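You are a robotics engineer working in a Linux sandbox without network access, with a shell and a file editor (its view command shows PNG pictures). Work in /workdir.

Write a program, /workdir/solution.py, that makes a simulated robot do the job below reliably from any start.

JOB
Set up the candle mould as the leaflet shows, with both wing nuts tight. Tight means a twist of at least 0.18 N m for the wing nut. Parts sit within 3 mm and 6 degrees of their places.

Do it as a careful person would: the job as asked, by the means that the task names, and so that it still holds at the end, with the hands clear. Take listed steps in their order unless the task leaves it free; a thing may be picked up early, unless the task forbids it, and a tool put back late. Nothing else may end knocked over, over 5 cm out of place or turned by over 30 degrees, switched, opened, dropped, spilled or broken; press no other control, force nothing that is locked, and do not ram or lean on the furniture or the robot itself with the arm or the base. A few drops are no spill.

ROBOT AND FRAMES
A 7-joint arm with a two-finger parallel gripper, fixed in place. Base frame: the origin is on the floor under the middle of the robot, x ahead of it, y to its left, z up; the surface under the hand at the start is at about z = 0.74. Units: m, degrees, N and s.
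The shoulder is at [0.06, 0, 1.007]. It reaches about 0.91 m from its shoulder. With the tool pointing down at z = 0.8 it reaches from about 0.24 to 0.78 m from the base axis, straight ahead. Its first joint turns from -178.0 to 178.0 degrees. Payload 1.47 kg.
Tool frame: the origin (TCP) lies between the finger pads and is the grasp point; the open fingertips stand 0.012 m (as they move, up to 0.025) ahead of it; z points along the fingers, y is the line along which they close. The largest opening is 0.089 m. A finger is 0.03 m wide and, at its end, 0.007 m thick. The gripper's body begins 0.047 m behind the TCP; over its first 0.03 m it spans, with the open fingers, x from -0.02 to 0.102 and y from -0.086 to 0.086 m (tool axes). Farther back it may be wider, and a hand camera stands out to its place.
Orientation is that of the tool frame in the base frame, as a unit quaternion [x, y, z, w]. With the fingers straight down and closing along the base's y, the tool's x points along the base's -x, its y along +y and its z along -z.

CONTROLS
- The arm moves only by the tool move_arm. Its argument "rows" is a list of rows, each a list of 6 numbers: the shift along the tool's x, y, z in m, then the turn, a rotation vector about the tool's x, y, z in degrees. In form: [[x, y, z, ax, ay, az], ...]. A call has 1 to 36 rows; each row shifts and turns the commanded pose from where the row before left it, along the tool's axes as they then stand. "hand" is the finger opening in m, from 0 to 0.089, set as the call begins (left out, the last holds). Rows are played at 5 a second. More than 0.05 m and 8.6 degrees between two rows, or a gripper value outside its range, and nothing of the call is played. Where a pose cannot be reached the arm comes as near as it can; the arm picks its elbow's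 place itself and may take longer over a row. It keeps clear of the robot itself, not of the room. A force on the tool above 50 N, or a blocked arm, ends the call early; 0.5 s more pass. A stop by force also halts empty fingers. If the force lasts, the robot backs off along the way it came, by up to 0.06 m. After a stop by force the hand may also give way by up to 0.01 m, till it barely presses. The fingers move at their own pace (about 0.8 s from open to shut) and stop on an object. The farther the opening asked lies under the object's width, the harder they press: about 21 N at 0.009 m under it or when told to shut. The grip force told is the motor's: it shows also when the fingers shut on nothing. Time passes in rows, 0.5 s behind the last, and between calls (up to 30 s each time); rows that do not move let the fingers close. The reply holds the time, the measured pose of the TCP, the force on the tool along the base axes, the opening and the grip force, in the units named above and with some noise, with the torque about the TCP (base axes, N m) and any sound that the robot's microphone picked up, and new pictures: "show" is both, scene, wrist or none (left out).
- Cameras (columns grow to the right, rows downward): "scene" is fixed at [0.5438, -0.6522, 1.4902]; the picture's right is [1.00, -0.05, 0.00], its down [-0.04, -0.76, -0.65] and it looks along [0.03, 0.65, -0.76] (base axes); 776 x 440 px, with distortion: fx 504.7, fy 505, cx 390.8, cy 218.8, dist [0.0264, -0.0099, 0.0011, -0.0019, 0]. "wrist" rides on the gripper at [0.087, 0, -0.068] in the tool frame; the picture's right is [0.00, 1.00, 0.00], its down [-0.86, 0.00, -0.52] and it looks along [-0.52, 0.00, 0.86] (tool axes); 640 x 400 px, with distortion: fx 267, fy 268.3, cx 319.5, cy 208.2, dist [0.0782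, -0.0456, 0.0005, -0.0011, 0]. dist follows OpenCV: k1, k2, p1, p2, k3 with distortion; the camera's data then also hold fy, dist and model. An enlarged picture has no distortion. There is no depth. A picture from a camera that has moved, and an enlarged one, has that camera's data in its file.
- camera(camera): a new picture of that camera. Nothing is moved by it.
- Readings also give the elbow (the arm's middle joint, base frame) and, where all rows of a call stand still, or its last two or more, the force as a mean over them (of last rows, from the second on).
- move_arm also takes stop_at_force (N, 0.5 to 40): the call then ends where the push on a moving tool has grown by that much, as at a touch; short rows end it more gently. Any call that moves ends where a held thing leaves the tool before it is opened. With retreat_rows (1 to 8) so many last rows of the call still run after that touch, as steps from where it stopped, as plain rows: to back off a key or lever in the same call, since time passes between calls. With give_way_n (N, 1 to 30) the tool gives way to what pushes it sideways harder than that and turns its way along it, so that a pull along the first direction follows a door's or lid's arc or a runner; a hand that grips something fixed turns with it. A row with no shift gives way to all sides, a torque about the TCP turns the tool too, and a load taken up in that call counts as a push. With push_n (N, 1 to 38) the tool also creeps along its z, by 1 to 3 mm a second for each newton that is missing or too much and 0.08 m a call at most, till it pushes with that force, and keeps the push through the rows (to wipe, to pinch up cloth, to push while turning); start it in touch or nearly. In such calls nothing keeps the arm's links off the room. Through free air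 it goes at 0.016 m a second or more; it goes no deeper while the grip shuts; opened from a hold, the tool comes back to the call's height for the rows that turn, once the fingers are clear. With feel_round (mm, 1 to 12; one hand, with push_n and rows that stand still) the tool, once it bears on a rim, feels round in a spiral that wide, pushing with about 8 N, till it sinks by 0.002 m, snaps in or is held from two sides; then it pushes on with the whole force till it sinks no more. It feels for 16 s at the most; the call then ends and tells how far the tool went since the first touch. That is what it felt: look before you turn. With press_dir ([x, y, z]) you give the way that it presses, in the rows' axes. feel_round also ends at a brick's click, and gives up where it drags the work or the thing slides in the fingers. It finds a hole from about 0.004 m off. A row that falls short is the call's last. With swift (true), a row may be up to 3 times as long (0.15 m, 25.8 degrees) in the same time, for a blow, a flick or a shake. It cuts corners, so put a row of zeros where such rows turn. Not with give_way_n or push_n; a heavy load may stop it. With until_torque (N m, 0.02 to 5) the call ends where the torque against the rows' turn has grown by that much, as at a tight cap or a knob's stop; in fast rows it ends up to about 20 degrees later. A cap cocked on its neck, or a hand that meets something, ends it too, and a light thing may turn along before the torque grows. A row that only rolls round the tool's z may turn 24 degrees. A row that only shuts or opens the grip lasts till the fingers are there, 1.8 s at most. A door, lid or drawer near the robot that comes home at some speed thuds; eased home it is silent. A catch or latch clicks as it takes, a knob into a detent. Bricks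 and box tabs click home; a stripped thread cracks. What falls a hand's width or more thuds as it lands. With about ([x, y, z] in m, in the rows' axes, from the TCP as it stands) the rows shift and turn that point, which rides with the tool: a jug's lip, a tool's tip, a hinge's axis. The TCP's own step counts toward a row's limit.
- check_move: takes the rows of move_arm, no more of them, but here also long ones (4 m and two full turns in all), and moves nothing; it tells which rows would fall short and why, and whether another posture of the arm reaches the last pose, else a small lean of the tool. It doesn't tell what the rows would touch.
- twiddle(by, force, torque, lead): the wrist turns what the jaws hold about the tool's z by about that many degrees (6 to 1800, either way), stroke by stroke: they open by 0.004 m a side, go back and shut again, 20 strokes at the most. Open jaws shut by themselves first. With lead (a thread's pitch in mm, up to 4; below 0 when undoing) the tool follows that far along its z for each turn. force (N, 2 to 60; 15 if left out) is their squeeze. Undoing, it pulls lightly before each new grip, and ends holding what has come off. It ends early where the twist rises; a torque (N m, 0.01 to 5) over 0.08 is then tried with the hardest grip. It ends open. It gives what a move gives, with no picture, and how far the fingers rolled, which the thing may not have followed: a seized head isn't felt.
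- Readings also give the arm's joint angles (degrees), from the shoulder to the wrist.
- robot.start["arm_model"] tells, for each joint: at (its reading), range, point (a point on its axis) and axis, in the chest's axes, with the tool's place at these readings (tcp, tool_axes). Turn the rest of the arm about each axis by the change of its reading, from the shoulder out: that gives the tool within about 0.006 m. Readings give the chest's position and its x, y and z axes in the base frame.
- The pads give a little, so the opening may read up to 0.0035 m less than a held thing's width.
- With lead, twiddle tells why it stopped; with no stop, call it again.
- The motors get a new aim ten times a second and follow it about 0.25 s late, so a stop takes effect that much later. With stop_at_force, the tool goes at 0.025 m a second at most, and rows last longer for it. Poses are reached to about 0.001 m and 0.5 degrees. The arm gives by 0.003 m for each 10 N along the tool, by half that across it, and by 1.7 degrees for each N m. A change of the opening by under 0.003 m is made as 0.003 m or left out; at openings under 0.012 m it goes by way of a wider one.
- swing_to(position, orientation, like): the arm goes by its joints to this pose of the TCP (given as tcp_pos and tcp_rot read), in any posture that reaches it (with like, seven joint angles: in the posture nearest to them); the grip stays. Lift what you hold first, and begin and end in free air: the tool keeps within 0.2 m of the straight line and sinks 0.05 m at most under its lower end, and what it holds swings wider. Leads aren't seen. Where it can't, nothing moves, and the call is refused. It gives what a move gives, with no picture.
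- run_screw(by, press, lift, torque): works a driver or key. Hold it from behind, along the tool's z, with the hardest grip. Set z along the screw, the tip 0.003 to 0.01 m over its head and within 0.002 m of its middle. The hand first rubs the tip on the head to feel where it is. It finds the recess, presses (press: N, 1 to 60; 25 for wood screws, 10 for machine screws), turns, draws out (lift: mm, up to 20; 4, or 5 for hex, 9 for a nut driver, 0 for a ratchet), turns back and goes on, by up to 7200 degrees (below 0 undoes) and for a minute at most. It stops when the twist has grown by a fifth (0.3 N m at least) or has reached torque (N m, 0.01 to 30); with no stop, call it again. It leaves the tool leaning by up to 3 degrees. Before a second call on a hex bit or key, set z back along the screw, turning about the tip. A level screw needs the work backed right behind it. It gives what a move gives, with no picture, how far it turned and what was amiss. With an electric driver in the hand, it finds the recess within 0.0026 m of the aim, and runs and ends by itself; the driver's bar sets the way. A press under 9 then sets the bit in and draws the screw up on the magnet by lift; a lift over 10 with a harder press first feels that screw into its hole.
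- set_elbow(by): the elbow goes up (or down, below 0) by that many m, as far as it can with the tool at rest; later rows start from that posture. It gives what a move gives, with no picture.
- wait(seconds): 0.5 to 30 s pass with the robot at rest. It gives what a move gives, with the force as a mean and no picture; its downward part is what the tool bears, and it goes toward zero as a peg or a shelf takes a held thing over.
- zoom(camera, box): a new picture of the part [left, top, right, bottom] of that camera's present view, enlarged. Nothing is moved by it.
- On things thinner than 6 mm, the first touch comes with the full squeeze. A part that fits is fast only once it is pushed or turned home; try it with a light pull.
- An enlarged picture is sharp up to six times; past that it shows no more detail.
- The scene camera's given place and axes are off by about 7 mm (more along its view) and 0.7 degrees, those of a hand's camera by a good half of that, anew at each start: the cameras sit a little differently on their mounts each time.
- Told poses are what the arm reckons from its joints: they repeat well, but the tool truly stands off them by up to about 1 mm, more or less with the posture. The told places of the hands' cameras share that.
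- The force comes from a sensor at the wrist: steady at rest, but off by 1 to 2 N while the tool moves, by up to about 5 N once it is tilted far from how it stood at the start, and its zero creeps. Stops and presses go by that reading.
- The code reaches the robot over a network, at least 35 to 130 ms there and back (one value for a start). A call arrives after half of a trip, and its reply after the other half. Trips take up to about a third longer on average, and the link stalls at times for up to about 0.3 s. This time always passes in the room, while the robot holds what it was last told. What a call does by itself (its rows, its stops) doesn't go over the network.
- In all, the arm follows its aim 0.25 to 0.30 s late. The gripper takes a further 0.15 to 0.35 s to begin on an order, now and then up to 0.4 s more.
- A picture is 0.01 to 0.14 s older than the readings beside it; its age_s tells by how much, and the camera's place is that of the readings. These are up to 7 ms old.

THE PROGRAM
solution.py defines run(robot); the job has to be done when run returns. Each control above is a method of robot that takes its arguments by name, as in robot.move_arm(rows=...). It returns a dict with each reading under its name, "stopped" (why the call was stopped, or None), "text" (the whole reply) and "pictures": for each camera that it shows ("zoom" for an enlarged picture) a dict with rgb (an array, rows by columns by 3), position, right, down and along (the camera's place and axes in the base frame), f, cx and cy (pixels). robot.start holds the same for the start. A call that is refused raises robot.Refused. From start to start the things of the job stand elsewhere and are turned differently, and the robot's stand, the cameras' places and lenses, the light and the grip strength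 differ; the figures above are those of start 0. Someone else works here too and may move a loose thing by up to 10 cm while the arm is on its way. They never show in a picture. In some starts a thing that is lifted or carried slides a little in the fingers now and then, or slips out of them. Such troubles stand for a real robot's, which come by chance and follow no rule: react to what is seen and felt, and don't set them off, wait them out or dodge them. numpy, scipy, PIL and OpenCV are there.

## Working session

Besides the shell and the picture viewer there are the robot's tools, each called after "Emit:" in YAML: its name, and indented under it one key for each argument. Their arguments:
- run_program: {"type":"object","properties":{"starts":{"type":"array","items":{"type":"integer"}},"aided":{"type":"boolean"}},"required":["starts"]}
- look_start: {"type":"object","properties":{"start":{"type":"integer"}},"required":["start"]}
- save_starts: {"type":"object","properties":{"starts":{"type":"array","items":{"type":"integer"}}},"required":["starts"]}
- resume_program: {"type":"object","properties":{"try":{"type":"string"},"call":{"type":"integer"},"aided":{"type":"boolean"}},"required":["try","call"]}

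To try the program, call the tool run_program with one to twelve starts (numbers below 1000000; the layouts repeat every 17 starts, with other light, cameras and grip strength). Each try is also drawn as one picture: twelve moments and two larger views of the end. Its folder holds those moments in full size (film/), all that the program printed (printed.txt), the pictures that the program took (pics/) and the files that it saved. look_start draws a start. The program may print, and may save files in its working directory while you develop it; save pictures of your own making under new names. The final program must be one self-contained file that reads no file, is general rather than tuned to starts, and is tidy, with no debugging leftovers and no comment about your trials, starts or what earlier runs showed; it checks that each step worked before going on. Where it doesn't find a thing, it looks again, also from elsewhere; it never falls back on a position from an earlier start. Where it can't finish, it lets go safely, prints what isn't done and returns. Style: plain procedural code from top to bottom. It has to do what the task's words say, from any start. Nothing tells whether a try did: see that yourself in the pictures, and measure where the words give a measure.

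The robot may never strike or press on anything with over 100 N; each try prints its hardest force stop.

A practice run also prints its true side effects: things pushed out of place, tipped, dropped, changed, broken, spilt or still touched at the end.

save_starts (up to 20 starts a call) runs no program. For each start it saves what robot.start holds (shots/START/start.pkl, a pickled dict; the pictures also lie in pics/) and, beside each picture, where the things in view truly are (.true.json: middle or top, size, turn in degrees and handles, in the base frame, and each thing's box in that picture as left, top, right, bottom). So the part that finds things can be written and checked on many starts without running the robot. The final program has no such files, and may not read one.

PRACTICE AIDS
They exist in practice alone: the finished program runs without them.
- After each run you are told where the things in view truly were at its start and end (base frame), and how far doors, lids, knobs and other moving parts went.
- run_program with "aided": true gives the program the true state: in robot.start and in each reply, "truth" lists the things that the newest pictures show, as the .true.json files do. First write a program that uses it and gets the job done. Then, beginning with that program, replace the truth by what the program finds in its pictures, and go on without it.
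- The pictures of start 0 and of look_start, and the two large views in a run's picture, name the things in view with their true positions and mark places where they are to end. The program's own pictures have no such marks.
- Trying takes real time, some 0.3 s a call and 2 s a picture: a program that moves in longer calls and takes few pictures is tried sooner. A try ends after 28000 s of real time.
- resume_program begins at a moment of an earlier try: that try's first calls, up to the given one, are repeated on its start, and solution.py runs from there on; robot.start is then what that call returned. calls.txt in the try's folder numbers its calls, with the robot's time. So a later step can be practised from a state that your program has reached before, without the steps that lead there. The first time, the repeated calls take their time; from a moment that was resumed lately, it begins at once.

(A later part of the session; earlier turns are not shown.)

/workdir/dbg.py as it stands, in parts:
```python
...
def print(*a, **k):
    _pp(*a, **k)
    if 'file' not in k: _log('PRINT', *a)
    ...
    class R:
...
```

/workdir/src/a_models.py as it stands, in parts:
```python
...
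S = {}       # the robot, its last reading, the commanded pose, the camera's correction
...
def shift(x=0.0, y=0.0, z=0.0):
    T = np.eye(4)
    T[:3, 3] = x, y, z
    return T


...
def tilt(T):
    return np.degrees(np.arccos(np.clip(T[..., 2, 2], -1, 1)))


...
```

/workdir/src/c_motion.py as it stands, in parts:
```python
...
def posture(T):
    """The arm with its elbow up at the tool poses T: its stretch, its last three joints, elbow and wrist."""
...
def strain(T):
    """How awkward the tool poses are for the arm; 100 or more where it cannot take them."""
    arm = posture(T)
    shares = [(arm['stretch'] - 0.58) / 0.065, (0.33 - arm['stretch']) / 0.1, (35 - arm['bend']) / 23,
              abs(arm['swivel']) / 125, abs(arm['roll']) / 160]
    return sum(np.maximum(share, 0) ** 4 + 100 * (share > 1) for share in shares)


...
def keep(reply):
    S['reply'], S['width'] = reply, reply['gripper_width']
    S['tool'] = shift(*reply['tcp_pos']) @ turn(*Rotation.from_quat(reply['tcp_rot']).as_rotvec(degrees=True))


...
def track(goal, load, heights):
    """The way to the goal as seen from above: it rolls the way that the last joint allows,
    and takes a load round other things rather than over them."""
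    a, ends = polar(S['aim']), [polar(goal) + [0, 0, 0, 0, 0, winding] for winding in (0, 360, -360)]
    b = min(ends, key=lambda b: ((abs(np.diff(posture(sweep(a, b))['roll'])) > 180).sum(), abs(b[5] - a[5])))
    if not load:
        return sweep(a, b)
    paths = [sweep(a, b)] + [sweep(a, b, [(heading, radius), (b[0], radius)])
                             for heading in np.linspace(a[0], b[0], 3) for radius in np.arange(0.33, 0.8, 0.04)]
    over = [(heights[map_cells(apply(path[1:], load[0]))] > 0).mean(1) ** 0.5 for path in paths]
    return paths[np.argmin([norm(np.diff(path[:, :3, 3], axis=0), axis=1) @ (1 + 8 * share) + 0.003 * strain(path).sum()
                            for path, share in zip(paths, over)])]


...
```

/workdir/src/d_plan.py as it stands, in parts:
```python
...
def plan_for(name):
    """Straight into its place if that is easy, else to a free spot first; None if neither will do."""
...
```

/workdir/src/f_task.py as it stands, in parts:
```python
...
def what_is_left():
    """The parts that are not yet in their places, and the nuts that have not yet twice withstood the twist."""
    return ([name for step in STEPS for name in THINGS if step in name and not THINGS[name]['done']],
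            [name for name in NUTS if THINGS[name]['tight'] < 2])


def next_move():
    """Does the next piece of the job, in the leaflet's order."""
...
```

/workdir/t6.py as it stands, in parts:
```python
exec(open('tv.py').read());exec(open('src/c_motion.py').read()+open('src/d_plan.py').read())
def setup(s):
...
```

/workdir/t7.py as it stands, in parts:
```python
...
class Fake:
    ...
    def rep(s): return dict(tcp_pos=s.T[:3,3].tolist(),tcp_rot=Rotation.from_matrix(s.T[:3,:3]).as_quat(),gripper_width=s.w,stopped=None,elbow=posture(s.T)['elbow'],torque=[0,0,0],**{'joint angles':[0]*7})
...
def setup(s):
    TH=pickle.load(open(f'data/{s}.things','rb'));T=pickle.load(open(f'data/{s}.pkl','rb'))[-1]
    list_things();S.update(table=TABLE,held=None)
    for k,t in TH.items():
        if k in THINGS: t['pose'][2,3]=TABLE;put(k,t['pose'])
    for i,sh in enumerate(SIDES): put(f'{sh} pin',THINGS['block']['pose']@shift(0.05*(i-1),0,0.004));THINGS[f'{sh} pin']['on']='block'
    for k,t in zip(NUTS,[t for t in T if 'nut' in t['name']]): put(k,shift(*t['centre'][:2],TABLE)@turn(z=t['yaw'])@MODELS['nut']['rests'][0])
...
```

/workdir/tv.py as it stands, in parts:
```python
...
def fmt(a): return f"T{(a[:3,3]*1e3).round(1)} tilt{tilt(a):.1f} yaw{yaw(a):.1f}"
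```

```bash
cd /workdir && cat src/e_seek.py; cat dbg.py; cat tv.py; cat t7.py
```

```text
# ---------------------------------------------------------------- looking

def snap(points=None, margin=0.01):
    """A picture from the wrist camera, enlarged on these points, or of its whole view."""
    box = [0, 0, 640, 400]
    if points is not None:
        lens = dict(S['lens'], tool=S['tool'])
        u = np.clip(project(lens, np.atleast_2d(points)), 0, [640, 400])
        rim = margin * lens['f'] / norm(np.atleast_2d(points).mean(0) - camera_pose(lens)[:3, 3])
        half = np.clip(((np.ptp(u, axis=0) / 2 + rim) / [1.6, 1]).max(), 34, 200) * np.array([1.6, 1])
        middle = np.clip((u.min(0) + u.max(0)) / 2, half, [640, 400] - half)
        box = [int(v) for v in (*middle - half, *middle + half)]
    view = S['robot'].zoom(camera='wrist', box=box)['pictures']['zoom']
    riders = [(hand_model(S['width']), S['tool'])]
    if S['held']:
        riders.append((MODELS[THINGS[S['held']['name']]['kind']], S['tool'] @ S['held']['pose']))
    return picture_record(view, S['tool'], riders)


def corners_of(name):
    return apply(THINGS[name]['pose'], MODELS[THINGS[name]['kind']]['V'])


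def viewpoint(point, distance, heading, lean):
    T = turn(z=azimuth(point) + heading) @ turn(y=-lean) @ turn(x=180)
    return placed(T, point - apply(T, LENS + distance * np.array([-0.34, 0, 0.94])))


def go_and_see(point, distance=0.22, heading=0, lean=20):
    """Takes the camera to where it has the point in the clear part of its view, as near to this view as it can."""
    choices = np.array(list(product((0, 0.05, 0.1), (0, -45, 45, -90, 90), (0, -15, 15, -30, 30))))
    tools = np.array([viewpoint(point, distance + more, heading + aside, lean + dip) for more, aside, dip in choices])
    cost = strain(tools) + crowding(body_points(tools, S['width']), room()) + abs(choices) @ [15, 0.015, 0.05]
    travel(tools[np.argmin(cost)])


def riding_on(name):
    return [n for other, t in THINGS.items() if t['on'] == name for n in (other, *riding_on(other))]


def put(name, pose):
    """Notes a thing's new pose; what stands on it goes along."""
    thing = THINGS[name]
    for other in riding_on(name):
        if THINGS[other]['pose'] is not None:
            THINGS[other]['pose'] = pose @ inv(thing['last']) @ THINGS[other]['pose']
    thing.update(pose=pose, last=pose)


def refresh(name, pics, play, span):
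    """Fits a thing anew near its noted pose; tells whether the pictures show it there."""
    thing = THINGS[name]
    pose, share = fit(pics, thing['kind'], thing['pose'], play, span, covering(name))
    if share > SEEN:
        put(name, pose)
    return share > SEEN


def candidates(pics, name, box, rests=None, cell=0.002, count=4):
    """Poses of the thing in the box, the best first, each with the support of the edges that no other thing explains.
    It lies on the table in one of the rests or, without them, in any way and at any height."""
    kind, covers = THINGS[name]['kind'], covering(name, *riding_on(name))
    pics, fits = [unexplained(pic, covers) for pic in pics], []
    if rests:
        poses = likely_poses(pics, kind, rests, *[[x, y, S['table']] for x, y, _ in box], cell, covers, count)
    else:
        poses = likely_poses(pics, kind, MODELS[kind]['leans'], *box, cell,
                             covering(*THINGS.keys() - {'leaflet'}), count)
    for pose in poses:
        pose, share = fit(pics, kind, pose, ON_TABLE if rests else ANYHOW, 2.5 * cell, covers)
        in_view = support(pics, kind, pose, covers)[1] / max(1, support(pics, kind, pose, [])[1])
        fits.append((pose, share * min(1, 1.4 * in_view)))
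    return sorted(fits, key=lambda f: -f[1])


def best_poses(pics, name, box, cell, count):
    """Tries each way of lying on the table and, if none fits well and the box has a height, all other ways."""
    fits = [f for rest in MODELS[THINGS[name]['kind']]['rests'] for f in candidates(pics, name, box, [rest], cell, 3)]
    if max(f[1] for f in fits) < SURE and box[1][2] > box[0][2] and MODELS[THINGS[name]['kind']]['leans']:
        fits += candidates(pics, name, box, None, cell, count)
    return sorted(fits, key=lambda f: -f[1])


def inspect(name, point):
    """Looks closely and from several sides for the thing round a point; notes it if it is there."""
    kind, pics = THINGS[name]['kind'], []
    radius = MODELS[kind]['radius']
    point = np.array([*point[:2], max(point[2], S['table'] + min(radius, 0.04) - 0.012)])
    for view, hopeless, enough in zip(VIEWS, (0, 0.3, 0), (1, SURE, FOUND)):
        go_and_see(point, 0.17 + radius, *view)
        pics.append(snap(point, radius + 0.025))
        if len(pics) > 1:
            pose, share = best_poses(pics, name, point + [[-0.022], [0.022]], np.clip(radius / 20, 0.0013, 0.003), 16)[0]
            if share > enough:
                pose = fit(pics, kind, pose, (2, 2, 2, 2, 2, 3), 0.0015, covering(name, *riding_on(name)))[0]
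                put(name, nearest_twin(name, pose))
                return True
            if share < hopeless:
                break
    return False


def nearest_twin(name, pose):
    """Of the poses that look alike, the one that suits the job."""
    thing = THINGS[name]
    if 'tube' in thing['kind'] and pose[:3, 2] @ [*unit(pose[:2, 3] - SHOULDER[:2]), -5] > 0:
        return pose @ shift(z=0.08) @ turn(x=180)
    if name == 'bridge' and pose[2, 2] < 0:
        return pose @ shift(z=0.014) @ turn(x=180)
    if name == 'block' and pose[:3, 0] @ thing['last'][:3, 0] < 0:
        return pose @ turn(z=180)
    return pose


def survey():
    """Pictures of the whole table."""
    pics = []
    for heading, radius, lean in ((0, 0.45, 20), (-35, 0.45, 20), (-36, 0.7, 25), (-12, 0.7, 25),
                                  (12, 0.7, 25), (36, 0.7, 25), (38, 0.45, 20)):
        T = turn(z=heading) @ turn(y=-lean) @ turn(x=180)
        eye = apply(turn(z=heading), np.array([radius, 0, 1.1])) + [*SHOULDER[:2], 0]
        travel(placed(T, eye - apply(T, LENS)), None if S['held'] else 0.0)
        pics.append(snap())
    return pics


def hints(pics, name, box):
    """Places that are worth a closer look for the thing, the likeliest first."""
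    m, places = MODELS[THINGS[name]['kind']], []
    if name not in NUTS or box is not TABLE_TOP:
        fits = best_poses(pics, name, box, np.clip(m['radius'] / 15, 0.002, 0.004), 12)
        places = [apply(pose, m['middle']) for pose, share in fits if share > 0.2][:8]
    apart = []
    for some in (places, blobs(pics, *box, covering(name, *riding_on(name)), 3)):
        for place in some:
            if len(apart) < (2 if some is places else 4) and all(norm(place - other) > 0.018 for other in apart):
                apart.append(place)
    return apart


def seek(name, pics=None):
    """Finds a thing that is not where it was: first round its last place, then on the whole table."""
    thing = THINGS[name]
    thing.update(pose=None, on=None, done=False, moved=False)
    for heading in (0, None, 40):
        if heading is None or thing['last'] is None:
            box, views, pics = TABLE_TOP, pics or survey(), None
        else:
            point = np.array([*apply(thing['last'], MODELS[thing['kind']]['middle'])[:2], S['table'] + 0.02])
            box, views = point + [[-0.14, -0.14, -0.016], [0.14, 0.14, 0.13]], []
            for aside, lean in VIEWS:
                go_and_see(point, 0.3, heading + aside, lean)
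                views.append(snap(point, 0.16))
        if any(inspect(name, place) for place in hints(views, name, box)):
            return
    raise LookupError(f'the {name} was not found')


def find_base(pics):
    """Finds the mould's base, and from views all round it how the camera truly sits on the hand."""
    pose = candidates(pics, 'base', TABLE_TOP, MODELS['base']['rests'], 0.004, 3)[0][0]
    put('base', pose)
    middle, views, results = pose[:3, 3] + 0.04 * UP, list(pics), []
    for heading, lean in ((90, 0), (0, 40), (0, 0), (-90, 20), (-140, 0)):
        travel(viewpoint(middle, 0.28, heading, lean))
        views.append(snap(middle, 0.13))
    for yaw in (0, 180):
        S['mount_error'], fitted = np.eye(4), pose @ turn(z=yaw)
        for span in (0.012, 0.002):
            fitted, share = fit(views, 'base', fitted, (10, 10, 3, 0.05, 0.05, 10), span, [],
                                mount_play=(5, 5, 5, 0.6, 0.6, 0.6))
        results.append((share, fitted, S['mount_error']))
    share, pose, S['mount_error'] = max(results, key=lambda result: result[0])
    S['table'] = pose[2, 3]
    put('base', pose)
    return share > FOUND


def find_things():
    list_things()
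    S.update(mount_error=np.eye(4), table=TABLE)
    pics = survey()
    if not find_base(pics):
        raise RuntimeError('the base was not found')
    for name in ('leaflet', 'block', 'bridge', *(f'{s} {part}' for part in ('tube', 'seal') for s in reversed(SIDES))):
        pose = candidates(pics, name, TABLE_TOP, MODELS[name]['rests'][:1], 0.004 if name == 'leaflet' else 0.002, 6)[0][0]
        put(name, fit(pics, name, pose, ON_TABLE, 0.004, covering())[0])
        if name == 'block':
            for i, shape in enumerate(SIDES):
                put(f'{shape} pin', THINGS[name]['pose'] @ shift(0.05 * (i - 1), 0, 0.004))
                THINGS[f'{shape} pin']['on'] = name
    for name in NUTS:
        seek(name, pics)


# ================= debugging wrapper (not part of the final program)
import pickle as _pk, time as _tm, traceback as _tb, os as _os
np.set_printoptions(suppress=True, precision=2, linewidth=200)
_L = open('log.txt', 'w'); _N = [0, 0]; _PICS = []; _depth = [0]
def _log(*a):
    print(f"{_N[1]:4d} {S.get('reply', {}).get('time', 0):6.1f}", '  ' * _depth[0], *a, file=_L, flush=True)
def _fmt(a):
    if isinstance(a, np.ndarray) and a.shape == (4, 4): return f"T{(a[:3,3]*1e3).round(1)} tilt{tilt(a):.1f} yaw{np.degrees(np.arctan2(a[1,0],a[0,0])):.1f}"
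    if isinstance(a, np.ndarray): return str((a * 1e3).round(1)) if a.size < 5 else 'arr'
    if isinstance(a, dict):
        return ('pic%d' % a['n']) if 'image' in a else str({k: (round(float(v), 3)) for k, v in a.items() if k in ('cost', 'total', 'final', 'width', 'skew', 'heading')})
    if isinstance(a, (list, tuple)): return '[' + ' '.join(_fmt(b) for b in a[:4]) + ']'
    if isinstance(a, (float, np.floating)): return f'{a:.4f}'
    return str(a)
def _wrap(name, after=None, enter=True):
    f = globals()[name]
    def g(*a, **k):
        if enter: _log('>', name, *map(_fmt, a))
        _depth[0] += enter
        try: r = f(*a, **k)
        finally: _depth[0] -= enter
        if after: _log('<', name, *([] if enter else map(_fmt, a)), '=', _fmt(r), after(r, *a))
        return r
    globals()[name] = g
def _state(*a):
    r = S['reply']
    return f"z{S['tool'][2,3]*1e3:.1f} err{((S['tool']-S['aim'])[:3,3]*1e3).round(1)} F{r['ft_force']} w{S['width']} g{r['grip_force']} J{[int(v) for v in r['joint angles']]}"
_pr = picture_record
def picture_record(view, tool, riders):
    p = _pr(view, tool, riders); p['n'] = _N[0]; _N[0] += 1; p['draw'] = view['rgb'][:, :, ::-1].copy()
    _os.makedirs('v', exist_ok=True); cv2.imwrite(f"v/{p['n']:03d}.jpg", p['draw'])
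    _PICS.append(dict(n=p['n'], view={k: (cv2.imencode('.png', v)[1] if k == 'rgb' else v) for k, v in view.items()}, tool=tool, width=S['width'], held=S['held'] and dict(S['held']), things={k: dict(t) for k, t in THINGS.items()}, mount=S['mount_error'], table=S['table']))
    return p
def _draw(pic, kind, pose, col, covers=[]):
    for u in visible_edges(pic, kind, pose, covers)[1]: pic['draw'][int(round(u[1])), int(round(u[0]))] = col
    cv2.imwrite(f"v/{pic['n']:03d}.jpg", pic['draw'], [cv2.IMWRITE_JPEG_QUALITY, 92])
_fit = fit; _last = [None]
def fit(pics, kind, pose, *a, **k):
    r = _fit(pics, kind, pose, *a, **k); _last[0] = (pics, kind, pose, *r); return r
def _showfit(*a):
    pics, kind, p0, p1, share = _last[0]
    _draw(pics[-1], kind, p1, (0, 255, 255) if share > SEEN else (0, 0, 255), [])
    return f"pic{pics[-1]['n']} share {share:.2f} d{((p1-p0)[:3,3]*1e3).round(1)} r{rotvec(p1@inv(p0)).round(1)} {_fmt(p1)}"
_rf = refresh
def refresh(name, pics, play, span):
    r = _rf(name, pics, play, span); _log('refresh', name, _showfit()); return r
_wrap('measure_load', lambda r, pic: _showfit() + (f" held {(S['held']['pose'][:3,3]*1e3).round(1)} vs plan {((S['held']['pose']-inv(S['held']['grip']['pose']))[:3,3]*1e3).round(1)} {rotvec(S['held']['pose']@S['held']['grip']['pose']).round(1)}"), False)
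_wrap('inspect', _showfit, False); _wrap('see_nut', _showfit)
for _n in ('sink', 'set_hand', 'travel'): _wrap(_n, _state, False)
for _n in ('pick', 'run_down', 'tighten'): _wrap(_n, lambda *a: '')
_wrap('look_over', lambda r, name: _fmt(list(seat_error(name))) if THINGS[name]['pose'] is not None else '', False)
_wrap('centre_on_stud', _showfit, False)
_wrap('find_base', lambda *a: f"{_fmt(THINGS['base']['pose'])} mount {((apply(S['mount_error'],LENS)-LENS)*1e3).round(1)} {rotvec(S['mount_error'])}")
_pp = print
def print(*a, **k):
    _pp(*a, **k)
    if 'file' not in k: _log('PRINT', *a)
_wrap('hints', lambda *a: '', False)
for _n in ('insert', 'set_down', 'seek', 'press', 'put_aside'): _wrap(_n)
_run = run
def run(robot):
    class R:
        start = robot.start
        def __getattr__(self, n):
            def call(**k):
                _N[1] += 1; r = getattr(robot, n)(**k)
                extra = [l for l in r['text'].split('\n') if 'sound' in l or 'out of reach' in l or 'heard' in l or 'left the' in l]
                if n == 'set_elbow': _log('elbow', k, r['joint angles'], r['elbow'])
                if extra or (r.get('stopped') and 'stop_at_force' not in k): _log('!!', r.get('stopped'), extra)
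                if k.get('until_torque') or (n == 'move_arm' and len(k['rows']) == 3 and abs(k['rows'][1][5]) < 1e-3 and abs(k['rows'][0][5]) > 0.3 and abs(k['rows'][0][2]) < 1e-4 and 'hand' not in k and abs(k['rows'][0][5]) < 5.5): _log('tq', r['torque'], r['ft_force'], r['gripper_width'], r['joint angles'][6])
                return r
            return call
    t = _tm.process_time()
    try: _run(R())
    except Exception: _tb.print_exc(); _log(_tb.format_exc())
    print('calls', _N[1], 'pics', _N[0], 'cpu', int(_tm.process_time() - t), 'time', S['reply']['time'], [n for n, t in THINGS.items() if t['onto'] and not t['done']], [THINGS[n]['tight'] for n in NUTS])
    _pk.dump(_PICS, open('pics.pkl', 'wb'))
import pickle,sys,time
exec(''.join(open(f'src/{n}.py').read() for n in 'a_models b_vision c_motion d_plan e_seek f_task'.split()))
np.set_printoptions(suppress=True,precision=3,linewidth=200)
def load(s):
    P=pickle.load(open(f'data/{s}.pkl','rb'));T=P[-1];pics=[]
    for c in P[:-1]:
        tool=np.eye(4);tool[:3,3]=c['tool'][0];tool[:3,:3]=c['tool'][1]
        p=picture_record(c,tool,[(hand_model(c['w']),tool)]);p['rgb']=c['rgb'];pics.append(p)
    S['mount_error']=np.eye(4);S['table']=TABLE;THINGS.clear()
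    return pics[:7],pics[7:],T
_runs={}
def runpic(run,n,state=True):
    if run not in _runs: _runs[run]=pickle.load(open(f'runs/{run}/pics.pkl','rb'))
    c=_runs[run][n];v=dict(c['view']);v['rgb']=cv2.imdecode(v['rgb'],1)
    if state:
        list_things()
        for k,t in c['things'].items(): THINGS[k].update(t)
        S.update(mount_error=c['mount'],table=c['table'],held=c['held'],width=c['width'],tool=c['tool'],aim=c['tool'])
    r=[(hand_model(c['width']),c['tool'])]
    if c['held']: r.append((MODELS[c['things'][c['held']['name']]['kind']],c['tool']@c['held']['pose']))
    p=picture_record(v,c['tool'],r);p['rgb']=v['rgb'];p['truth']=c.get('truth');return p
def overlay(pics,items,out,nc=3,covers=[]):
    ims=[]
    for p in pics:
        a=p['rgb'][:,:,::-1].copy()
        for kind,pose in items:
            for u in visible_edges(p,MODELS[kind],pose,covers)[1]: a[int(round(u[1])),int(round(u[0]))]=(0,255,255)
        ims.append(a)
    while len(ims)%nc: ims.append(ims[0]*0)
    cv2.imwrite(out,np.vstack([np.hstack(ims[i:i+nc]) for i in range(0,len(ims),nc)]))
def yaw(T): return np.degrees(np.arctan2(T[1,0],T[0,0]))
def fmt(a): return f"T{(a[:3,3]*1e3).round(1)} tilt{tilt(a):.1f} yaw{yaw(a):.1f}"
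# dry run of planning and routes on a fake robot
exec(open('tv.py').read())
from PIL import Image, ImageDraw
class Fake:
    Refused=ZeroDivisionError
    def __init__(s): s.T=HOME.copy();s.w=0.08;s.rows=0;s.trace=[]
    def rep(s): return dict(tcp_pos=s.T[:3,3].tolist(),tcp_rot=Rotation.from_matrix(s.T[:3,:3]).as_quat(),gripper_width=s.w,stopped=None,elbow=posture(s.T)['elbow'],torque=[0,0,0],**{'joint angles':[0]*7})
    def move_arm(s,rows,hand=None,**k):
        assert 1<=len(rows)<=36
        if hand is not None: s.w=hand if not(s.grab and hand<s.grab) else s.grab
        for r in rows:
            assert norm(r[:3])<=0.05 and (norm(r[3:])<=8.6 or norm(r[:5])<1e-3),r
            s.T=s.T@shift(*r[:3])@turn(*r[3:]);s.rows+=1
            s.trace.append((s.T,S['held'] and S['held']['name']))
        return s.rep()
def setup(s):
    TH=pickle.load(open(f'data/{s}.things','rb'));T=pickle.load(open(f'data/{s}.pkl','rb'))[-1]
    list_things();S.update(table=TABLE,held=None)
    for k,t in TH.items():
        if k in THINGS: t['pose'][2,3]=TABLE;put(k,t['pose'])
    for i,sh in enumerate(SIDES): put(f'{sh} pin',THINGS['block']['pose']@shift(0.05*(i-1),0,0.004));THINGS[f'{sh} pin']['on']='block'
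    for k,t in zip(NUTS,[t for t in T if 'nut' in t['name']]): put(k,shift(*t['centre'][:2],TABLE)@turn(z=t['yaw'])@MODELS['nut']['rests'][0])
sight=lambda n:True;snap=lambda *a:None;measure_load=lambda p:True;refresh=lambda *a:True;centre_on_stud=lambda *a:None
def sink(d,f,st=0):
    if f==6: follow(line(S['aim'],shift(z=-d)@S['aim']))
    elif S['held']: follow(line(S['aim'],shift(z=-d+(0.003 if f==4 else 0.032))@S['aim']))
    return False
_pick=pick
def pick(n,p):
    R.grab=p['width'];R.w=max(R.w,0)
    if p['total']>5.5 or not p['final']: out.append(f"{n[:2]}{n[-2:]} {p['cost']:.1f}/{p['total']:.1f}"+('' if p['final'] else ' MOVE'))
    return _pick(n,p)
if __name__=='__main__':
  ims=[]
  for s in map(int,sys.argv[1:]):
    setup(s);t0=time.time();out=[];R=Fake();R.grab=0;S['robot']=R;keep(R.rep());S['aim']=S['tool']
    im=Image.fromarray(np.uint8(255-np.clip((height_map(0)-0.735)*1500+60,0,255)*(height_map(0)>0))).convert('RGB').resize((1000,720),0);d=ImageDraw.Draw(im)
    for _ in range(30):
        if not what_is_left()[0]: break
        try: next_move()
        except (RuntimeError,LookupError) as e: out.append(str(e));break
    st=[strain(T) for T,_ in R.trace];bad={n for (T,n),x in zip(R.trace,st) if x>=100 and posture(T)['stretch']<0.644}
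    for (a,n),(b,m) in zip(R.trace,R.trace[1:]):
        if n and m: d.line([(T[1,3]*500+500,T[0,3]*500) for T in (a,b)],fill=(255,0,0) if a[2,3]>0.86 else (0,0,255) if a[2,3]>0.81 else (0,160,0))
    ims.append(np.array(im)[130:500,150:850])
    print(s%17,round(time.time()-t0),R.rows,'strained:',bad,' | '.join(out),flush=True)
  while len(ims)%3: ims.append(ims[0]*0)
  Image.fromarray(np.vstack([np.hstack(ims[i:i+3]) for i in range(0,len(ims),3)])).save(f'routes{sys.argv[1]}.png')
```

```bash
cd /workdir && cat src/f_task.py
```

```text
# ---------------------------------------------------------------- picking up and setting down

def sight(name):
    """Checks from the hand's present place that the thing is still there; if it is not, finds it again."""
    thing = THINGS[name]
    play, span = (10, 10, 0.2, 4, 4, 20) if thing['kind'] == 'nut' else ON_TABLE, 0.005
    if thing['on'] == 'block':
        play, span = (0.7, 0.7, 0.5, 1.5, 1.5, 0.1), 0.002
        if not refresh('block', [snap(corners_of('block'))], ON_TABLE, 0.005):
            seek('block')
            return False
    pics = [snap(corners_of(name), 0.015)]
    if refresh(name, pics, play, span) and refresh(name, pics, play, 0.0015):
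        return True
    seek(name)
    return False


def pick(name, plan):
    """Takes the thing with the planned grip; tells whether it is in the hand."""
    thing = THINGS[name]
    planned = thing['pose']
    travel(shift(z=0.05) @ planned @ plan['pose'], hand=opening_for(plan['width']))
    if not sight(name):
        return False
    if 'round' in thing['kind'] or thing['kind'] == 'pin':
        thing['pose'] = thing['pose'] @ turn(z=rotvec(inv(thing['pose']) @ planned)[2])
    if norm(thing['pose'][:3, 3] - planned[:3, 3]) > 0.008 or norm(rotvec(inv(planned) @ thing['pose'])) > 8:
        return False
    tool = thing['pose'] @ plan['pose']
    low = thing['kind'] in ('nut', 'pin') and lowest(tool, plan['width']) < floor_of(name) + 0.003
    glide(line(S['aim'], shift(z=0.03) @ tool))
    thing['misses'] += 1
    if sink(0.026 if low else 0.03, 6, 0.005) and S['tool'][2, 3] > tool[2, 3] + 0.005:
        rise(0.04)
        return False
    if low:
        sink(0.01, 2.5, 0.001)
    set_hand(squeeze_for(plan['width']))
    if not max(0.002, plan['width'] - 0.0065) < S['width'] < plan['width'] + 0.004:
        set_hand(opening_for(plan['width']))
        rise(0.05)
        return False
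    pose = inv(S['tool']) @ thing['pose']
    pose[1, 3] -= apply(pose, apply(plan['pose'], reach_of_tips(plan['width']) * UP))[1]
    S['held'] = dict(name=name, pose=pose, grip=plan, tries=0)
    thing.update(pose=None, on=None, misses=thing['misses'] - 1)
    rise(0.03, 0.006)
    return True


def load_corners():
    return apply(S['tool'] @ S['held']['pose'], MODELS[THINGS[S['held']['name']]['kind']]['V'])


def measure_load(pic):
    """Finds anew how the thing lies in the hand, where it may have slid; the grip narrows a seal."""
    held = S['held']
    kind, tool = THINGS[held['name']]['kind'], pic['tool']
    squash = np.diag([1, min(1, (S['width'] + 0.0005) / held['grip']['width']) if 'seal' in kind else 1, 1, 1])
    bare, covers = [dict(pic, riders=pic['riders'][:1])], covering()
    play = (3, 0.5, 2, 8 if held['grip']['skew'] else 1, 6, 2)
    pad, fits = (reach_of_tips(S['width']) - 0.008) * UP, []
    for x, z, pitch in product((0, -5, 5), (0, 5), (0, -10, 10)):
        start = tool @ squash @ twist(np.array([x, 0, z, 0, pitch, 0]), np.eye(4), pad) @ held['pose']
        fits.append(fit(bare, kind, start, play, 0.003, covers, tool))
        if fits[0][1] > SURE:
            break
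    pose, share = fit(bare, kind, max(fits, key=lambda f: f[1])[0], play, 0.001, covers, tool)
    if share > SEEN:
        pose = inv(tool) @ pose
        held['pose'] = placed(turn(*rotvec(inv(squash) @ pose)), pose[:3, 3])
        pic['riders'][1] = MODELS[kind], tool @ held['pose']
    return share > SEEN


def let_go():
    held, S['held'] = S['held'], None
    put(held['name'], S['tool'] @ held['pose'])
    set_hand(opening_for(held['grip']['width']))


def set_down(spot):
    """Sets the held thing on the table at that pose."""
    name = S['held']['name']
    travel(shift(z=0.025) @ spot @ inv(S['held']['pose']))
    measure_load(snap(load_corners()))
    tool = spot @ inv(S['held']['pose'])
    if strain(tool) < 100 and lowest(tool, S['held']['grip']['width']) > S['table'] - 0.002:
        glide(line(S['aim'], shift(z=0.008) @ tool))
    sink(0.04, 3)
    check_grip()
    let_go()
    put(name, placed(spot, [*THINGS[name]['pose'][:2, 3], spot[2, 3]]))
    THINGS[name]['moved'] = True
    rise(0.05)


def put_aside():
    """Empties the hand: the thing goes to a free spot, as gently as its grip allows."""
    held = S['held']
    plan = plan_move(held['name'], [dict(held['grip'], pose=inv(held['pose']), cost=0)], room())
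    pose = S['tool'] @ held['pose']
    foot = pose[2, 3] - load_corners()[:, 2].min()
    set_down(plan['spot'] if plan else placed(pose, free_spots(held['name'])[0] + foot * UP))


# ---------------------------------------------------------------- putting things into their places

def seat_error(name):
    """How far a thing is from its place: sideways and upward in metres, and its tilt."""
    thing = THINGS[name]
    off = inv(THINGS[thing['onto']]['pose'] @ thing['at']) @ thing['pose']
    return norm(off[:2, 3]), off[2, 3], tilt(off)


def centre_on_stud(name, pics):
    """Trims the base's noted pose so that it is exact at the top of this nut's stud."""
    stud = THINGS['base']['pose'] @ shift(x=THINGS[name]['at'][0, 3])
    pose, share = fit(pics, 'stud', stud, (1, 1, 0.01, 0.01, 0.01, 0.01), 0.001, covering('base'))
    if share > SEEN:
        put('base', pose @ inv(stud) @ THINGS['base']['pose'])


def line_up(name, seat, gap, pics):
    """Holds the thing gap above its way in, and measures both it and what it goes onto."""
    thing = THINGS[name]
    for _ in range(3):
        goal = THINGS[thing['onto']]['pose'] @ seat
        tool = shift(z=thing['entry'] + gap) @ goal @ inv(S['held']['pose'])
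        final = np.array([goal @ inv(S['held']['pose'])])
        if strain(tool) + crowding(body_points(final, S['width']), [height_map(0.002)])[0] >= 100:
            break
        if norm(tool[:2, 3] - S['aim'][:2, 3]) > 0.015:
            travel(tool)
        else:
            glide(line(S['aim'], tool))
        way_in = apply(goal, np.array([0 * UP, thing['entry'] * UP]))
        pics.append(snap(np.vstack([load_corners(), way_in]), min(gap, 0.02)))
        if not measure_load(pics[-1]):
            pics.pop()
        elif refresh(thing['onto'], pics, (1, 1, 0.4, 0.05, 0.05, 0.3), 0.002):
            if name in NUTS:
                centre_on_stud(name, pics)
            return
        else:
            pics.clear()
            seek('base')
    raise RuntimeError(f'the {name} could not be lined up')


def insert(name, seat):
    """Lowers the held thing into its place, feeling whether it goes in, and lets go of it."""
    thing, pics = THINGS[name], []
    line_up(name, seat, 0.032, pics)
    for nudge in ((0, 0), (0, 0), (1, 0), (-1, 0), (0, 1), (0, -1), (2, 0), (-2, 0)):
        line_up(name, seat, 0.02 if name in NUTS else 0.012, pics)
        tool = THINGS[thing['onto']]['pose'] @ seat @ inv(S['held']['pose'])
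        tool = shift(*0.0007 * np.array(nudge) @ [unit(tool[:2, 0]), unit(tool[:2, 1])]) @ tool
        glide(line(S['aim'], shift(z=thing['entry'] + 0.002) @ tool, 0.005))
        sink(thing['entry'] + 0.005, 4, 0.0015)
        check_grip()
        if 0.001 < S['tool'][2, 3] - tool[2, 3] < thing['entry'] - 0.0015 and name not in NUTS:
            sink(S['tool'][2, 3] - tool[2, 3] + thing['push'] / 1500, thing['push'], 0.002)
            check_grip()
        left = S['tool'][2, 3] - tool[2, 3]
        if left < thing['slack']:
            let_go()
            thing['on'] = thing['onto']
            put(name, shift(z=max(0, left)) @ THINGS[thing['onto']]['pose'] @ seat)
            rise(0.04)
            return
        rise(max(0.002, thing['entry'] + 0.006 - left), 0.005)
    raise RuntimeError(f'the {name} did not go in')


def press(name, force):
    """Presses a seal or a tube home with the fingertips; the aim draws inward as the loaded arm gives outward."""
    width, roll = 0.0 if 'seal' in name else 0.036, angle(np.array([1, 0, 0]), S['aim'][:3, 0], UP)
    top = [*THINGS[name]['pose'][:2, 3], corners_of(name)[:, 2].max() + reach_of_tips(width)]
    turns = np.arange(-180, 180, 10)
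    tools = np.array([placed(turn(z=roll + more) @ turn(x=180), top) for more in turns])
    tool = tools[np.argmin(strain(tools) + abs(turns) / 60
                           + crowding(body_points(shift(z=-0.004) @ tools, width), room(name)))]
    if norm(rotvec(inv(S['aim']) @ tool)) > 12 or norm(S['aim'][:2, 3] - top[:2]) > 0.02:
        travel(shift(z=0.04) @ tool, hand=width)
    glide(line(S['aim'], shift(z=0.015) @ tool), hand=width)
    sink(0.02, 4, 0.003)
    way = force / 1200 * np.array([*-0.25 * unit(tool[:2, 3] - SHOULDER[:2]), -1])
    follow(line(S['aim'], shift(*way) @ S['aim'], 0.0025), stop_at_force=force)
    glide(line(S['aim'], shift(z=0.01) @ tool, 0.01))
    rise(0.03, hand=0.036 if 'seal' in name else width)


def look_over(name):
    """Looks at a thing on the mould and notes where it truly is; tells whether it was seen."""
    thing = THINGS[name]
    pics = [snap(corners_of(name), 0.02)]
    refresh(thing['onto'], pics, (0.5, 0.5, 0.3, 0.05, 0.05, 0.2), 0.0015)
    play = (0.7, 0.7, 3, 2, 2, 10 if name in NUTS else 2)
    return refresh(name, pics, play, 0.005) and refresh(name, pics, play, 0.0015)


def settle(name):
    """Checks a thing in its place, and presses it home if it stands high."""
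    thing = THINGS[name]
    for force in (22, 36, 36, None):
        if not look_over(name):
            go_and_see(apply(thing['pose'], MODELS[thing['kind']]['middle']))
            if not look_over(name):
                thing.update(pose=None, on=None)
                raise RuntimeError(f'the {name} is not where it was put')
        aside, above, lean = seat_error(name)
        if aside < 0.0025 and above < (0.003 if name in NUTS else 0.0013) and lean < (8 if name in NUTS else 3):
            thing['done'] = True
            return
        if not (force and on_its_way_in(name) and ('seal' in name or 'tube' in name)):
            break
        press(name, force)
    thing['on'] = None
    raise RuntimeError(f'the {name} does not sit right')


def on_its_way_in(name):
    aside, above, lean = seat_error(name)
    return aside < 0.003 and above < THINGS[name]['entry'] + ('round' in name) * 0.001 - 0.0005 and lean < 12


def deliver():
    """Takes the held thing to where its plan says; after two failures it is put aside, to be taken anew."""
    held = S['held']
    name, plan = held['name'], held['grip']
    held['tries'] += 1
    if held['tries'] > 2:
        put_aside()
    elif plan['final']:
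        insert(name, plan['seat'])
        settle(name)
    else:
        set_down(plan['spot'])


def recover(name):
    """Finds a thing that fell. It may have fallen into its place, or have knocked a pin that stands free."""
    thing = THINGS[name]
    seek(name)
    if thing['onto'] and THINGS[thing['onto']]['pose'] is not None and on_its_way_in(name):
        thing['on'] = thing['onto']
    for shape in SIDES:
        THINGS[f'{shape} pin']['done'] &= bool(THINGS[f'{shape} tube']['on'])


def work_on(names):
    """Takes the easiest of these things and puts it into its place, or where it is easier to take."""
    for name in names:
        if THINGS[name]['on'] == THINGS[name]['onto']:
            go_and_see(apply(THINGS[name]['pose'], MODELS[THINGS[name]['kind']]['middle']))
            return settle(name)
    plans = {name: plan for name in names if (plan := plan_for(name))}
    if not plans:
        raise LookupError(f'the {names[0]} lies where the hand cannot take it')
    name = min(plans, key=lambda name: plans[name]['cost'])
    if pick(name, plans[name]):
        deliver()


# ---------------------------------------------------------------- the wing nuts

def over_nut(name, height, roll):
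    """The upright tool over a nut's stud, with its TCP height above the bridge's top."""
    p = apply(THINGS['base']['pose'] @ THINGS[name]['at'], (height - 0.006) * UP)
    return placed(turn(z=azimuth(p)) @ turn(x=180) @ turn(z=roll), p)


def see_nut(name):
    """Looks at a nut on its stud: the tool's roll that closes along its wings, and how far it has yet to go down."""
    thing = THINGS[name]
    travel(over_nut(name, 0.065, 0), hand=0.054)
    pics = [snap(corners_of(name), 0.012)]
    refresh('base', pics, (0.7, 0.7, 0.3, 0.05, 0.05, 0.2), 0.002)
    seat, play = THINGS['base']['pose'] @ thing['at'], (0.2, 0.2, 3, 0.2, 0.2, 15)
    pose = max((fit(pics, 'nut', seat @ shift(z=z) @ turn(z=yaw), play, 0.003, covering(name))
                for z in (0, -0.003, -0.006) for yaw in range(0, 180, 20)), key=lambda f: f[1])[0]
    put(name, pose)
    centre_on_stud(name, pics)
    pose, share = fit(pics, 'nut', pose, play, 0.0015, covering(name))
    put(name, pose)
    if share < SEEN:
        thing.update(pose=None, on=None, done=False)
        raise RuntimeError(f'the {name} is not on its stud')
    return angle(over_nut(name, 0, 0)[:3, 1], pose[:3, 0], -UP), seat_error(name)[1] + 0.006


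def rolls(degrees, step, lead=0.0):
    """Poses that roll the tool about its z, following a thread of this lead."""
    angles = np.linspace(0, degrees, int(abs(degrees) / step) + 2)[1:]
    return [S['aim'] @ shift(z=lead * a / 360) @ turn(z=a) for a in angles]


def reach_nut(name, height, roll, opening):
    """Lowers the open fingers round a nut; tells whether they got there."""
    follow(rolls(roll - polar(S['aim'])[5], 23), hand=opening)
    tool = over_nut(name, height, roll)
    glide(line(S['aim'], shift(z=0.02) @ tool))
    return not sink(0.02, 5, 0.004) or S['tool'][2, 3] < tool[2, 3] + 0.002


def run_down(name, roll, strokes):
    """Spins the free nut down by its wing tips, half a turn a stroke."""
    roll = (roll + 150) % 180 - 150
    if reach_nut(name, 0.0315, roll, 0.054):
        for stroke in range(strokes):
            if stroke:
                follow([S['aim']] * 3 + rolls(-180, 23, PITCH), hand=0.054)
            set_hand(0.028)
            if S['width'] < 0.036 or follow(rolls(180 if stroke else 90 - roll, 23, PITCH), until_torque=0.15):
                break
    set_hand(0.054)
    rise(0.025)


def tighten(name, roll):
    """Takes the nut by the flats of its wings and turns it on; returns the twist that it then withstands."""
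    held = 0.0
    if reach_nut(name, 0.0122 + reach_of_tips(0.0045), (roll + 90 + 150) % 180 - 150, 0.018):
        set_hand(0.0)
        rest = S['reply']['torque'][2]
        if S['width'] > 0.003 and follow(rolls(125, 3.5, PITCH), until_torque=TWIST):
            follow([S['aim'] @ turn(z=2)] * 3)
            held = S['reply']['torque'][2] - rest
    set_hand(0.02)
    rise(0.025)
    return held


def fasten(names):
    """Turns the higher of the loose nuts further down, so that the bridge stays level."""
    name = max(names, key=lambda name: seat_error(name)[1] - THINGS[name]['tight'])
    roll, height = see_nut(name)
    strokes = int((height - 0.0005) / (PITCH / 2))
    if strokes > 0:
        run_down(name, roll, strokes)
    else:
        THINGS[name]['tight'] += tighten(name, roll) > 0.22
    put(name, shift(z=-max(strokes, 0.7) * PITCH / 2) @ THINGS[name]['pose'])


# ---------------------------------------------------------------- the job

def list_things():
    """Every part with what it goes onto and where. entry is the height above that at which its way in begins,
    slack what may be left of it when the hand lets go, and push the force that it may take."""
    def add(name, kind, onto=None, x=0, z=0, entry=0, slack=0, push=0):
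        THINGS[name] = dict(kind=kind, onto=onto, at=shift(x / 1000, 0, z / 1000), entry=entry / 1000,
                            slack=slack / 1000, push=push, pose=None, last=None, on=None, done=False,
                            moved=False, misses=0, tight=0)

    THINGS.clear()
    for name in ('base', 'leaflet', 'block'):
        add(name, name)
    for shape in SIDES:
        add(f'{shape} seal', f'{shape} seal', 'base', SEAT_X[shape], 15, 6.2, 4.9, 16)
        add(f'{shape} pin', 'pin', f'{shape} seal', 0, 13, 12, 1.5, 20)
        add(f'{shape} tube', f'{shape} tube', f'{shape} seal', 0, 16, 9, 6, 16)
    add('bridge', 'bridge', 'base', 0, 111, 28, 2, 8)
    for name, x in zip(NUTS, STUD_X):
        add(name, 'nut', 'base', x, 131, 8, 3.5)


def what_is_left():
    """The parts that are not yet in their places, and the nuts that have not yet twice withstood the twist."""
    return ([name for step in STEPS for name in THINGS if step in name and not THINGS[name]['done']],
            [name for name in NUTS if THINGS[name]['tight'] < 2])


def next_move():
    """Does the next piece of the job, in the leaflet's order."""
    unplaced, loose = what_is_left()
    lost = [name for name, thing in THINGS.items() if thing['pose'] is None]
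    if S['held']:
        deliver()
    elif any(THINGS[name]['last'] is None for name in lost):
        find_things()
    elif lost:
        recover(lost[0])
    elif unplaced:
        work_on([name for name in unplaced if name.split()[-1] == unplaced[0].split()[-1]])
    else:
        fasten(loose)


def withdraw():
    """Leaves the hand empty, open and high above the table."""
    for _ in range(3):
        try:
            if S['held']:
                put_aside()
            travel(HOME, hand=0.06)
            return
        except (RuntimeError, S['robot'].Refused) as trouble:
            print('while withdrawing:', trouble)


def run(robot):
    list_things()
    S.update(robot=robot, held=None, table=TABLE, mount_error=np.eye(4))
    keep(robot.start)
    S['lens'] = picture_record(robot.start['pictures']['wrist'], S['tool'], [])
    swing_home()
    for _ in range(90):
        if not any(what_is_left()):
            break
        try:
            next_move()
        except (RuntimeError, robot.Refused) as trouble:
            print('trying again:', trouble)
        except LookupError as trouble:
            print('giving up:', trouble)
            break
    withdraw()
    unplaced, loose = what_is_left()
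    if unplaced or loose:
        print('not in place:', ', '.join(unplaced) or 'nothing', '- not tight:', ', '.join(loose) or 'nothing')
    else:
        print('the mould is set up and both nuts are tight')
```

```bash
cd /workdir && python - <<'E'
s=open('src/c_motion.py').read()
s=s.replace("""    shares = [(arm['stretch'] - 0.58) / 0.065, (0.33 - arm['stretch']) / 0.1, (35 - arm['bend']) / 23,
              abs(arm['swivel']) / 125, abs(arm['roll']) / 160]
""","""    shares = [(arm['stretch'] - 0.58) / 0.065, (0.33 - arm['stretch']) / 0.1, abs(arm['swivel']) / 125,
              (35 - arm['bend'] + np.minimum(abs(arm['swivel']), 45) / 6) / 29, abs(arm['roll']) / 160]
""")
s=s.replace("(1 + 8 * share)","(1 + 5 * share)")
open('src/c_motion.py','w').write(s)
E
(timeout 550 python t7.py 102 103 104 105 106 107 108 109 110 > o1.txt 2>&1 &) ; timeout 550 python t7.py 111 112 113 114 115 116 117 118 > o2.txt 2>&1; sleep 20; cat o1.txt o2.txt
```

```text
0 18 910 strained: set() robe 1.6/2.9 MOVE | brge 2.0/2.1 MOVE
1 17 925 strained: set() brge 1.0/1.0 MOVE | seut 4.3/4.5 MOVE
2 18 993 strained: {None, 'six-sided tube'} sibe 0.8/1.4 MOVE | robe 2.7/4.9 MOVE | seut 4.4/5.2 MOVE
3 16 909 strained: set() roal 2.9/4.2 MOVE | brge 6.5/6.9 MOVE
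4 16 912 strained: set() sial 2.2/3.3 MOVE | seut 0.0/0.1 MOVE
5 16 952 strained: set() brge 2.3/2.6 MOVE | seut 0.1/0.3 MOVE
6 14 818 strained: set() sial 6.1/7.1 MOVE
7 16 874 strained: {None, 'round seal'} roal 3.3/4.4 MOVE | robe 2.0/3.8 MOVE
8 10 856 strained: {'first nut'} brge 1.6/1.7 MOVE | seut 4.0/6.0 MOVE
9 18 1015 strained: set() robe 1.8/3.2 MOVE | fiut 0.0/0.1 MOVE | seut 3.3/3.6 MOVE
10 17 935 strained: {None} sibe 7.4/10.1 MOVE | seut 1.4/1.6 MOVE
11 16 836 strained: set() sibe 1.7/3.0 MOVE | seut 4.0/5.8
12 14 829 strained: set() brge 3.1/3.1 MOVE
13 15 827 strained: set() sqbe 2.4/4.8 MOVE
14 16 809 strained: {'second nut'} brge 1.2/5.9
15 16 782 strained: set() 
16 18 938 strained: {None, 'round tube'} robe 0.9/1.8 MOVE | seut 0.1/0.2 MOVE | fiut 6.3/7.1 MOVE
```

```bash
cd /workdir && cat > t8.py <<'E'
src=open('t7.py').read().split("if __name__")[0]
exec(src)
for s in map(int,sys.argv[1:]):
    setup(s);out=[];R=Fake();R.grab=0;S['robot']=R;keep(R.rep());S['aim']=S['tool']
    for _ in range(30):
        if not what_is_left()[0]: break
        next_move()
    prev=None
    for i,(T,n) in enumerate(R.trace):
        a=posture(T)
        if strain(T)>=100 and a['stretch']<0.644 and (prev is None or i-prev>1 or i%3==0):
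            print(s%17,i,n,'p',(T[:3,3]*1e3).round(),{k:round(float(a[k]),2 if k=='stretch' else 0) for k in ('stretch','swivel','bend','roll')},'lean',round(180-tilt(T)))
        if strain(T)>=100: prev=i
E
(timeout 550 python t8.py 104 109 110 > o1.txt 2>&1 &) ; timeout 550 python t8.py 112 116 118 > o2.txt 2>&1; sleep 5; cat o1.txt o2.txt
```

```text
2 488 six-sided tube p [ 457. -289.  845.] {'stretch': 0.32, 'swivel': 1.0, 'bend': 5.0, 'roll': -2.0} lean 25
2 489 six-sided tube p [ 429. -268.  845.] {'stretch': 0.28, 'swivel': -0.0, 'bend': 4.0, 'roll': -0.0} lean 25
2 492 six-sided tube p [ 429. -268.  828.] {'stretch': 0.28, 'swivel': -0.0, 'bend': 0.0, 'roll': 0.0} lean 25
2 496 None p [ 429. -268.  837.] {'stretch': 0.28, 'swivel': -0.0, 'bend': 2.0, 'roll': 0.0} lean 25
7 161 round seal p [ 512. -502.  795.] {'stretch': 0.49, 'swivel': 6.0, 'bend': 6.0, 'roll': -7.0} lean 30
7 162 round seal p [ 489. -477.  795.] {'stretch': 0.46, 'swivel': -24.0, 'bend': 3.0, 'roll': 10.0} lean 30
7 172 None p [ 466. -451.  820.] {'stretch': 0.42, 'swivel': -0.0, 'bend': 1.0, 'roll': 0.0} lean 30
7 174 None p [ 466. -451.  820.] {'stretch': 0.42, 'swivel': -0.0, 'bend': 1.0, 'roll': 0.0} lean 30
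8 695 first nut p [504. 121. 801.] {'stretch': 0.35, 'swivel': -15.0, 'bend': 25.0, 'roll': 167.0} lean 10
8 696 first nut p [507. 137. 818.] {'stretch': 0.37, 'swivel': -23.0, 'bend': 32.0, 'roll': 170.0} lean 13
8 699 first nut p [512. 184. 830.] {'stretch': 0.42, 'swivel': -38.0, 'bend': 47.0, 'roll': 173.0} lean 26
8 702 first nut p [512. 234. 832.] {'stretch': 0.46, 'swivel': -46.0, 'bend': 62.0, 'roll': 169.0} lean 41
8 705 first nut p [509. 276. 854.] {'stretch': 0.5, 'swivel': -51.0, 'bend': 76.0, 'roll': 160.0} lean 53
10 814 None p [540. 107. 938.] {'stretch': 0.45, 'swivel': -34.0, 'bend': 66.0, 'roll': 162.0} lean 31
10 816 None p [524.  89. 938.] {'stretch': 0.42, 'swivel': -26.0, 'bend': 58.0, 'roll': 165.0} lean 22
10 819 None p [498.  63. 938.] {'stretch': 0.37, 'swivel': -10.0, 'bend': 48.0, 'roll': 165.0} lean 10
10 822 None p [480.  48. 908.] {'stretch': 0.33, 'swivel': 4.0, 'bend': 39.0, 'roll': 161.0} lean 10
14 774 second nut p [ 513. -448.  802.] {'stretch': 0.49, 'swivel': -1.0, 'bend': 23.0, 'roll': -160.0} lean 18
14 777 second nut p [ 581. -414.  802.] {'stretch': 0.54, 'swivel': 22.0, 'bend': 37.0, 'roll': -168.0} lean 19
14 780 second nut p [ 644. -367.  802.] {'stretch': 0.59, 'swivel': 33.0, 'bend': 55.0, 'roll': -163.0} lean 27
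16 546 round tube p [479. 453. 845.] {'stretch': 0.43, 'swivel': -4.0, 'bend': 6.0, 'roll': 4.0} lean 30
16 549 round tube p [432. 413. 845.] {'stretch': 0.37, 'swivel': 0.0, 'bend': 0.0, 'roll': -0.0} lean 30
16 556 None p [432. 413. 853.] {'stretch': 0.37, 'swivel': -0.0, 'bend': 2.0, 'roll': 0.0} lean 30
16 558 None p [432. 413. 870.] {'stretch': 0.37, 'swivel': -0.0, 'bend': 5.0, 'roll': 0.0} lean 30
```

```bash
cd /workdir && cat > t9.py <<'E'
exec(open('t7.py').read().split("if __name__")[0])
setup(118)
p=plan_for('round tube');T=p['spot']@p['pose']
for dz in (0.03,0.01,0.003,0,-0.003,-0.01):
    a=posture(shift(z=dz)@T);print(dz,fmt(T),{k:round(float(a[k]),2) for k in ('stretch','swivel','bend','roll')},strain(shift(z=dz)@T))
E
python t9.py
```

```text
0.03 T[402.7 374.6 820. ] tilt150.0 yaw108.0 {'stretch': 0.4, 'swivel': 47.34, 'bend': 39.26, 'roll': -105.65} 0.21086885027714625
0.01 T[402.7 374.6 820. ] tilt150.0 yaw108.0 {'stretch': 0.4, 'swivel': 49.94, 'bend': 37.34, 'roll': -108.6} 0.23874817767477038
0.003 T[402.7 374.6 820. ] tilt150.0 yaw108.0 {'stretch': 0.4, 'swivel': 50.9, 'bend': 36.7, 'roll': -109.67} 0.24982506146453337
0 T[402.7 374.6 820. ] tilt150.0 yaw108.0 {'stretch': 0.4, 'swivel': 51.32, 'bend': 36.44, 'roll': -110.13} 0.2548036087398676
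-0.003 T[402.7 374.6 820. ] tilt150.0 yaw108.0 {'stretch': 0.4, 'swivel': 51.74, 'bend': 36.17, 'roll': -110.6} 0.2599260147327645
-0.01 T[402.7 374.6 820. ] tilt150.0 yaw108.0 {'stretch': 0.4, 'swivel': 52.73, 'bend': 35.58, 'roll': -111.7} 0.2724554029970189
```

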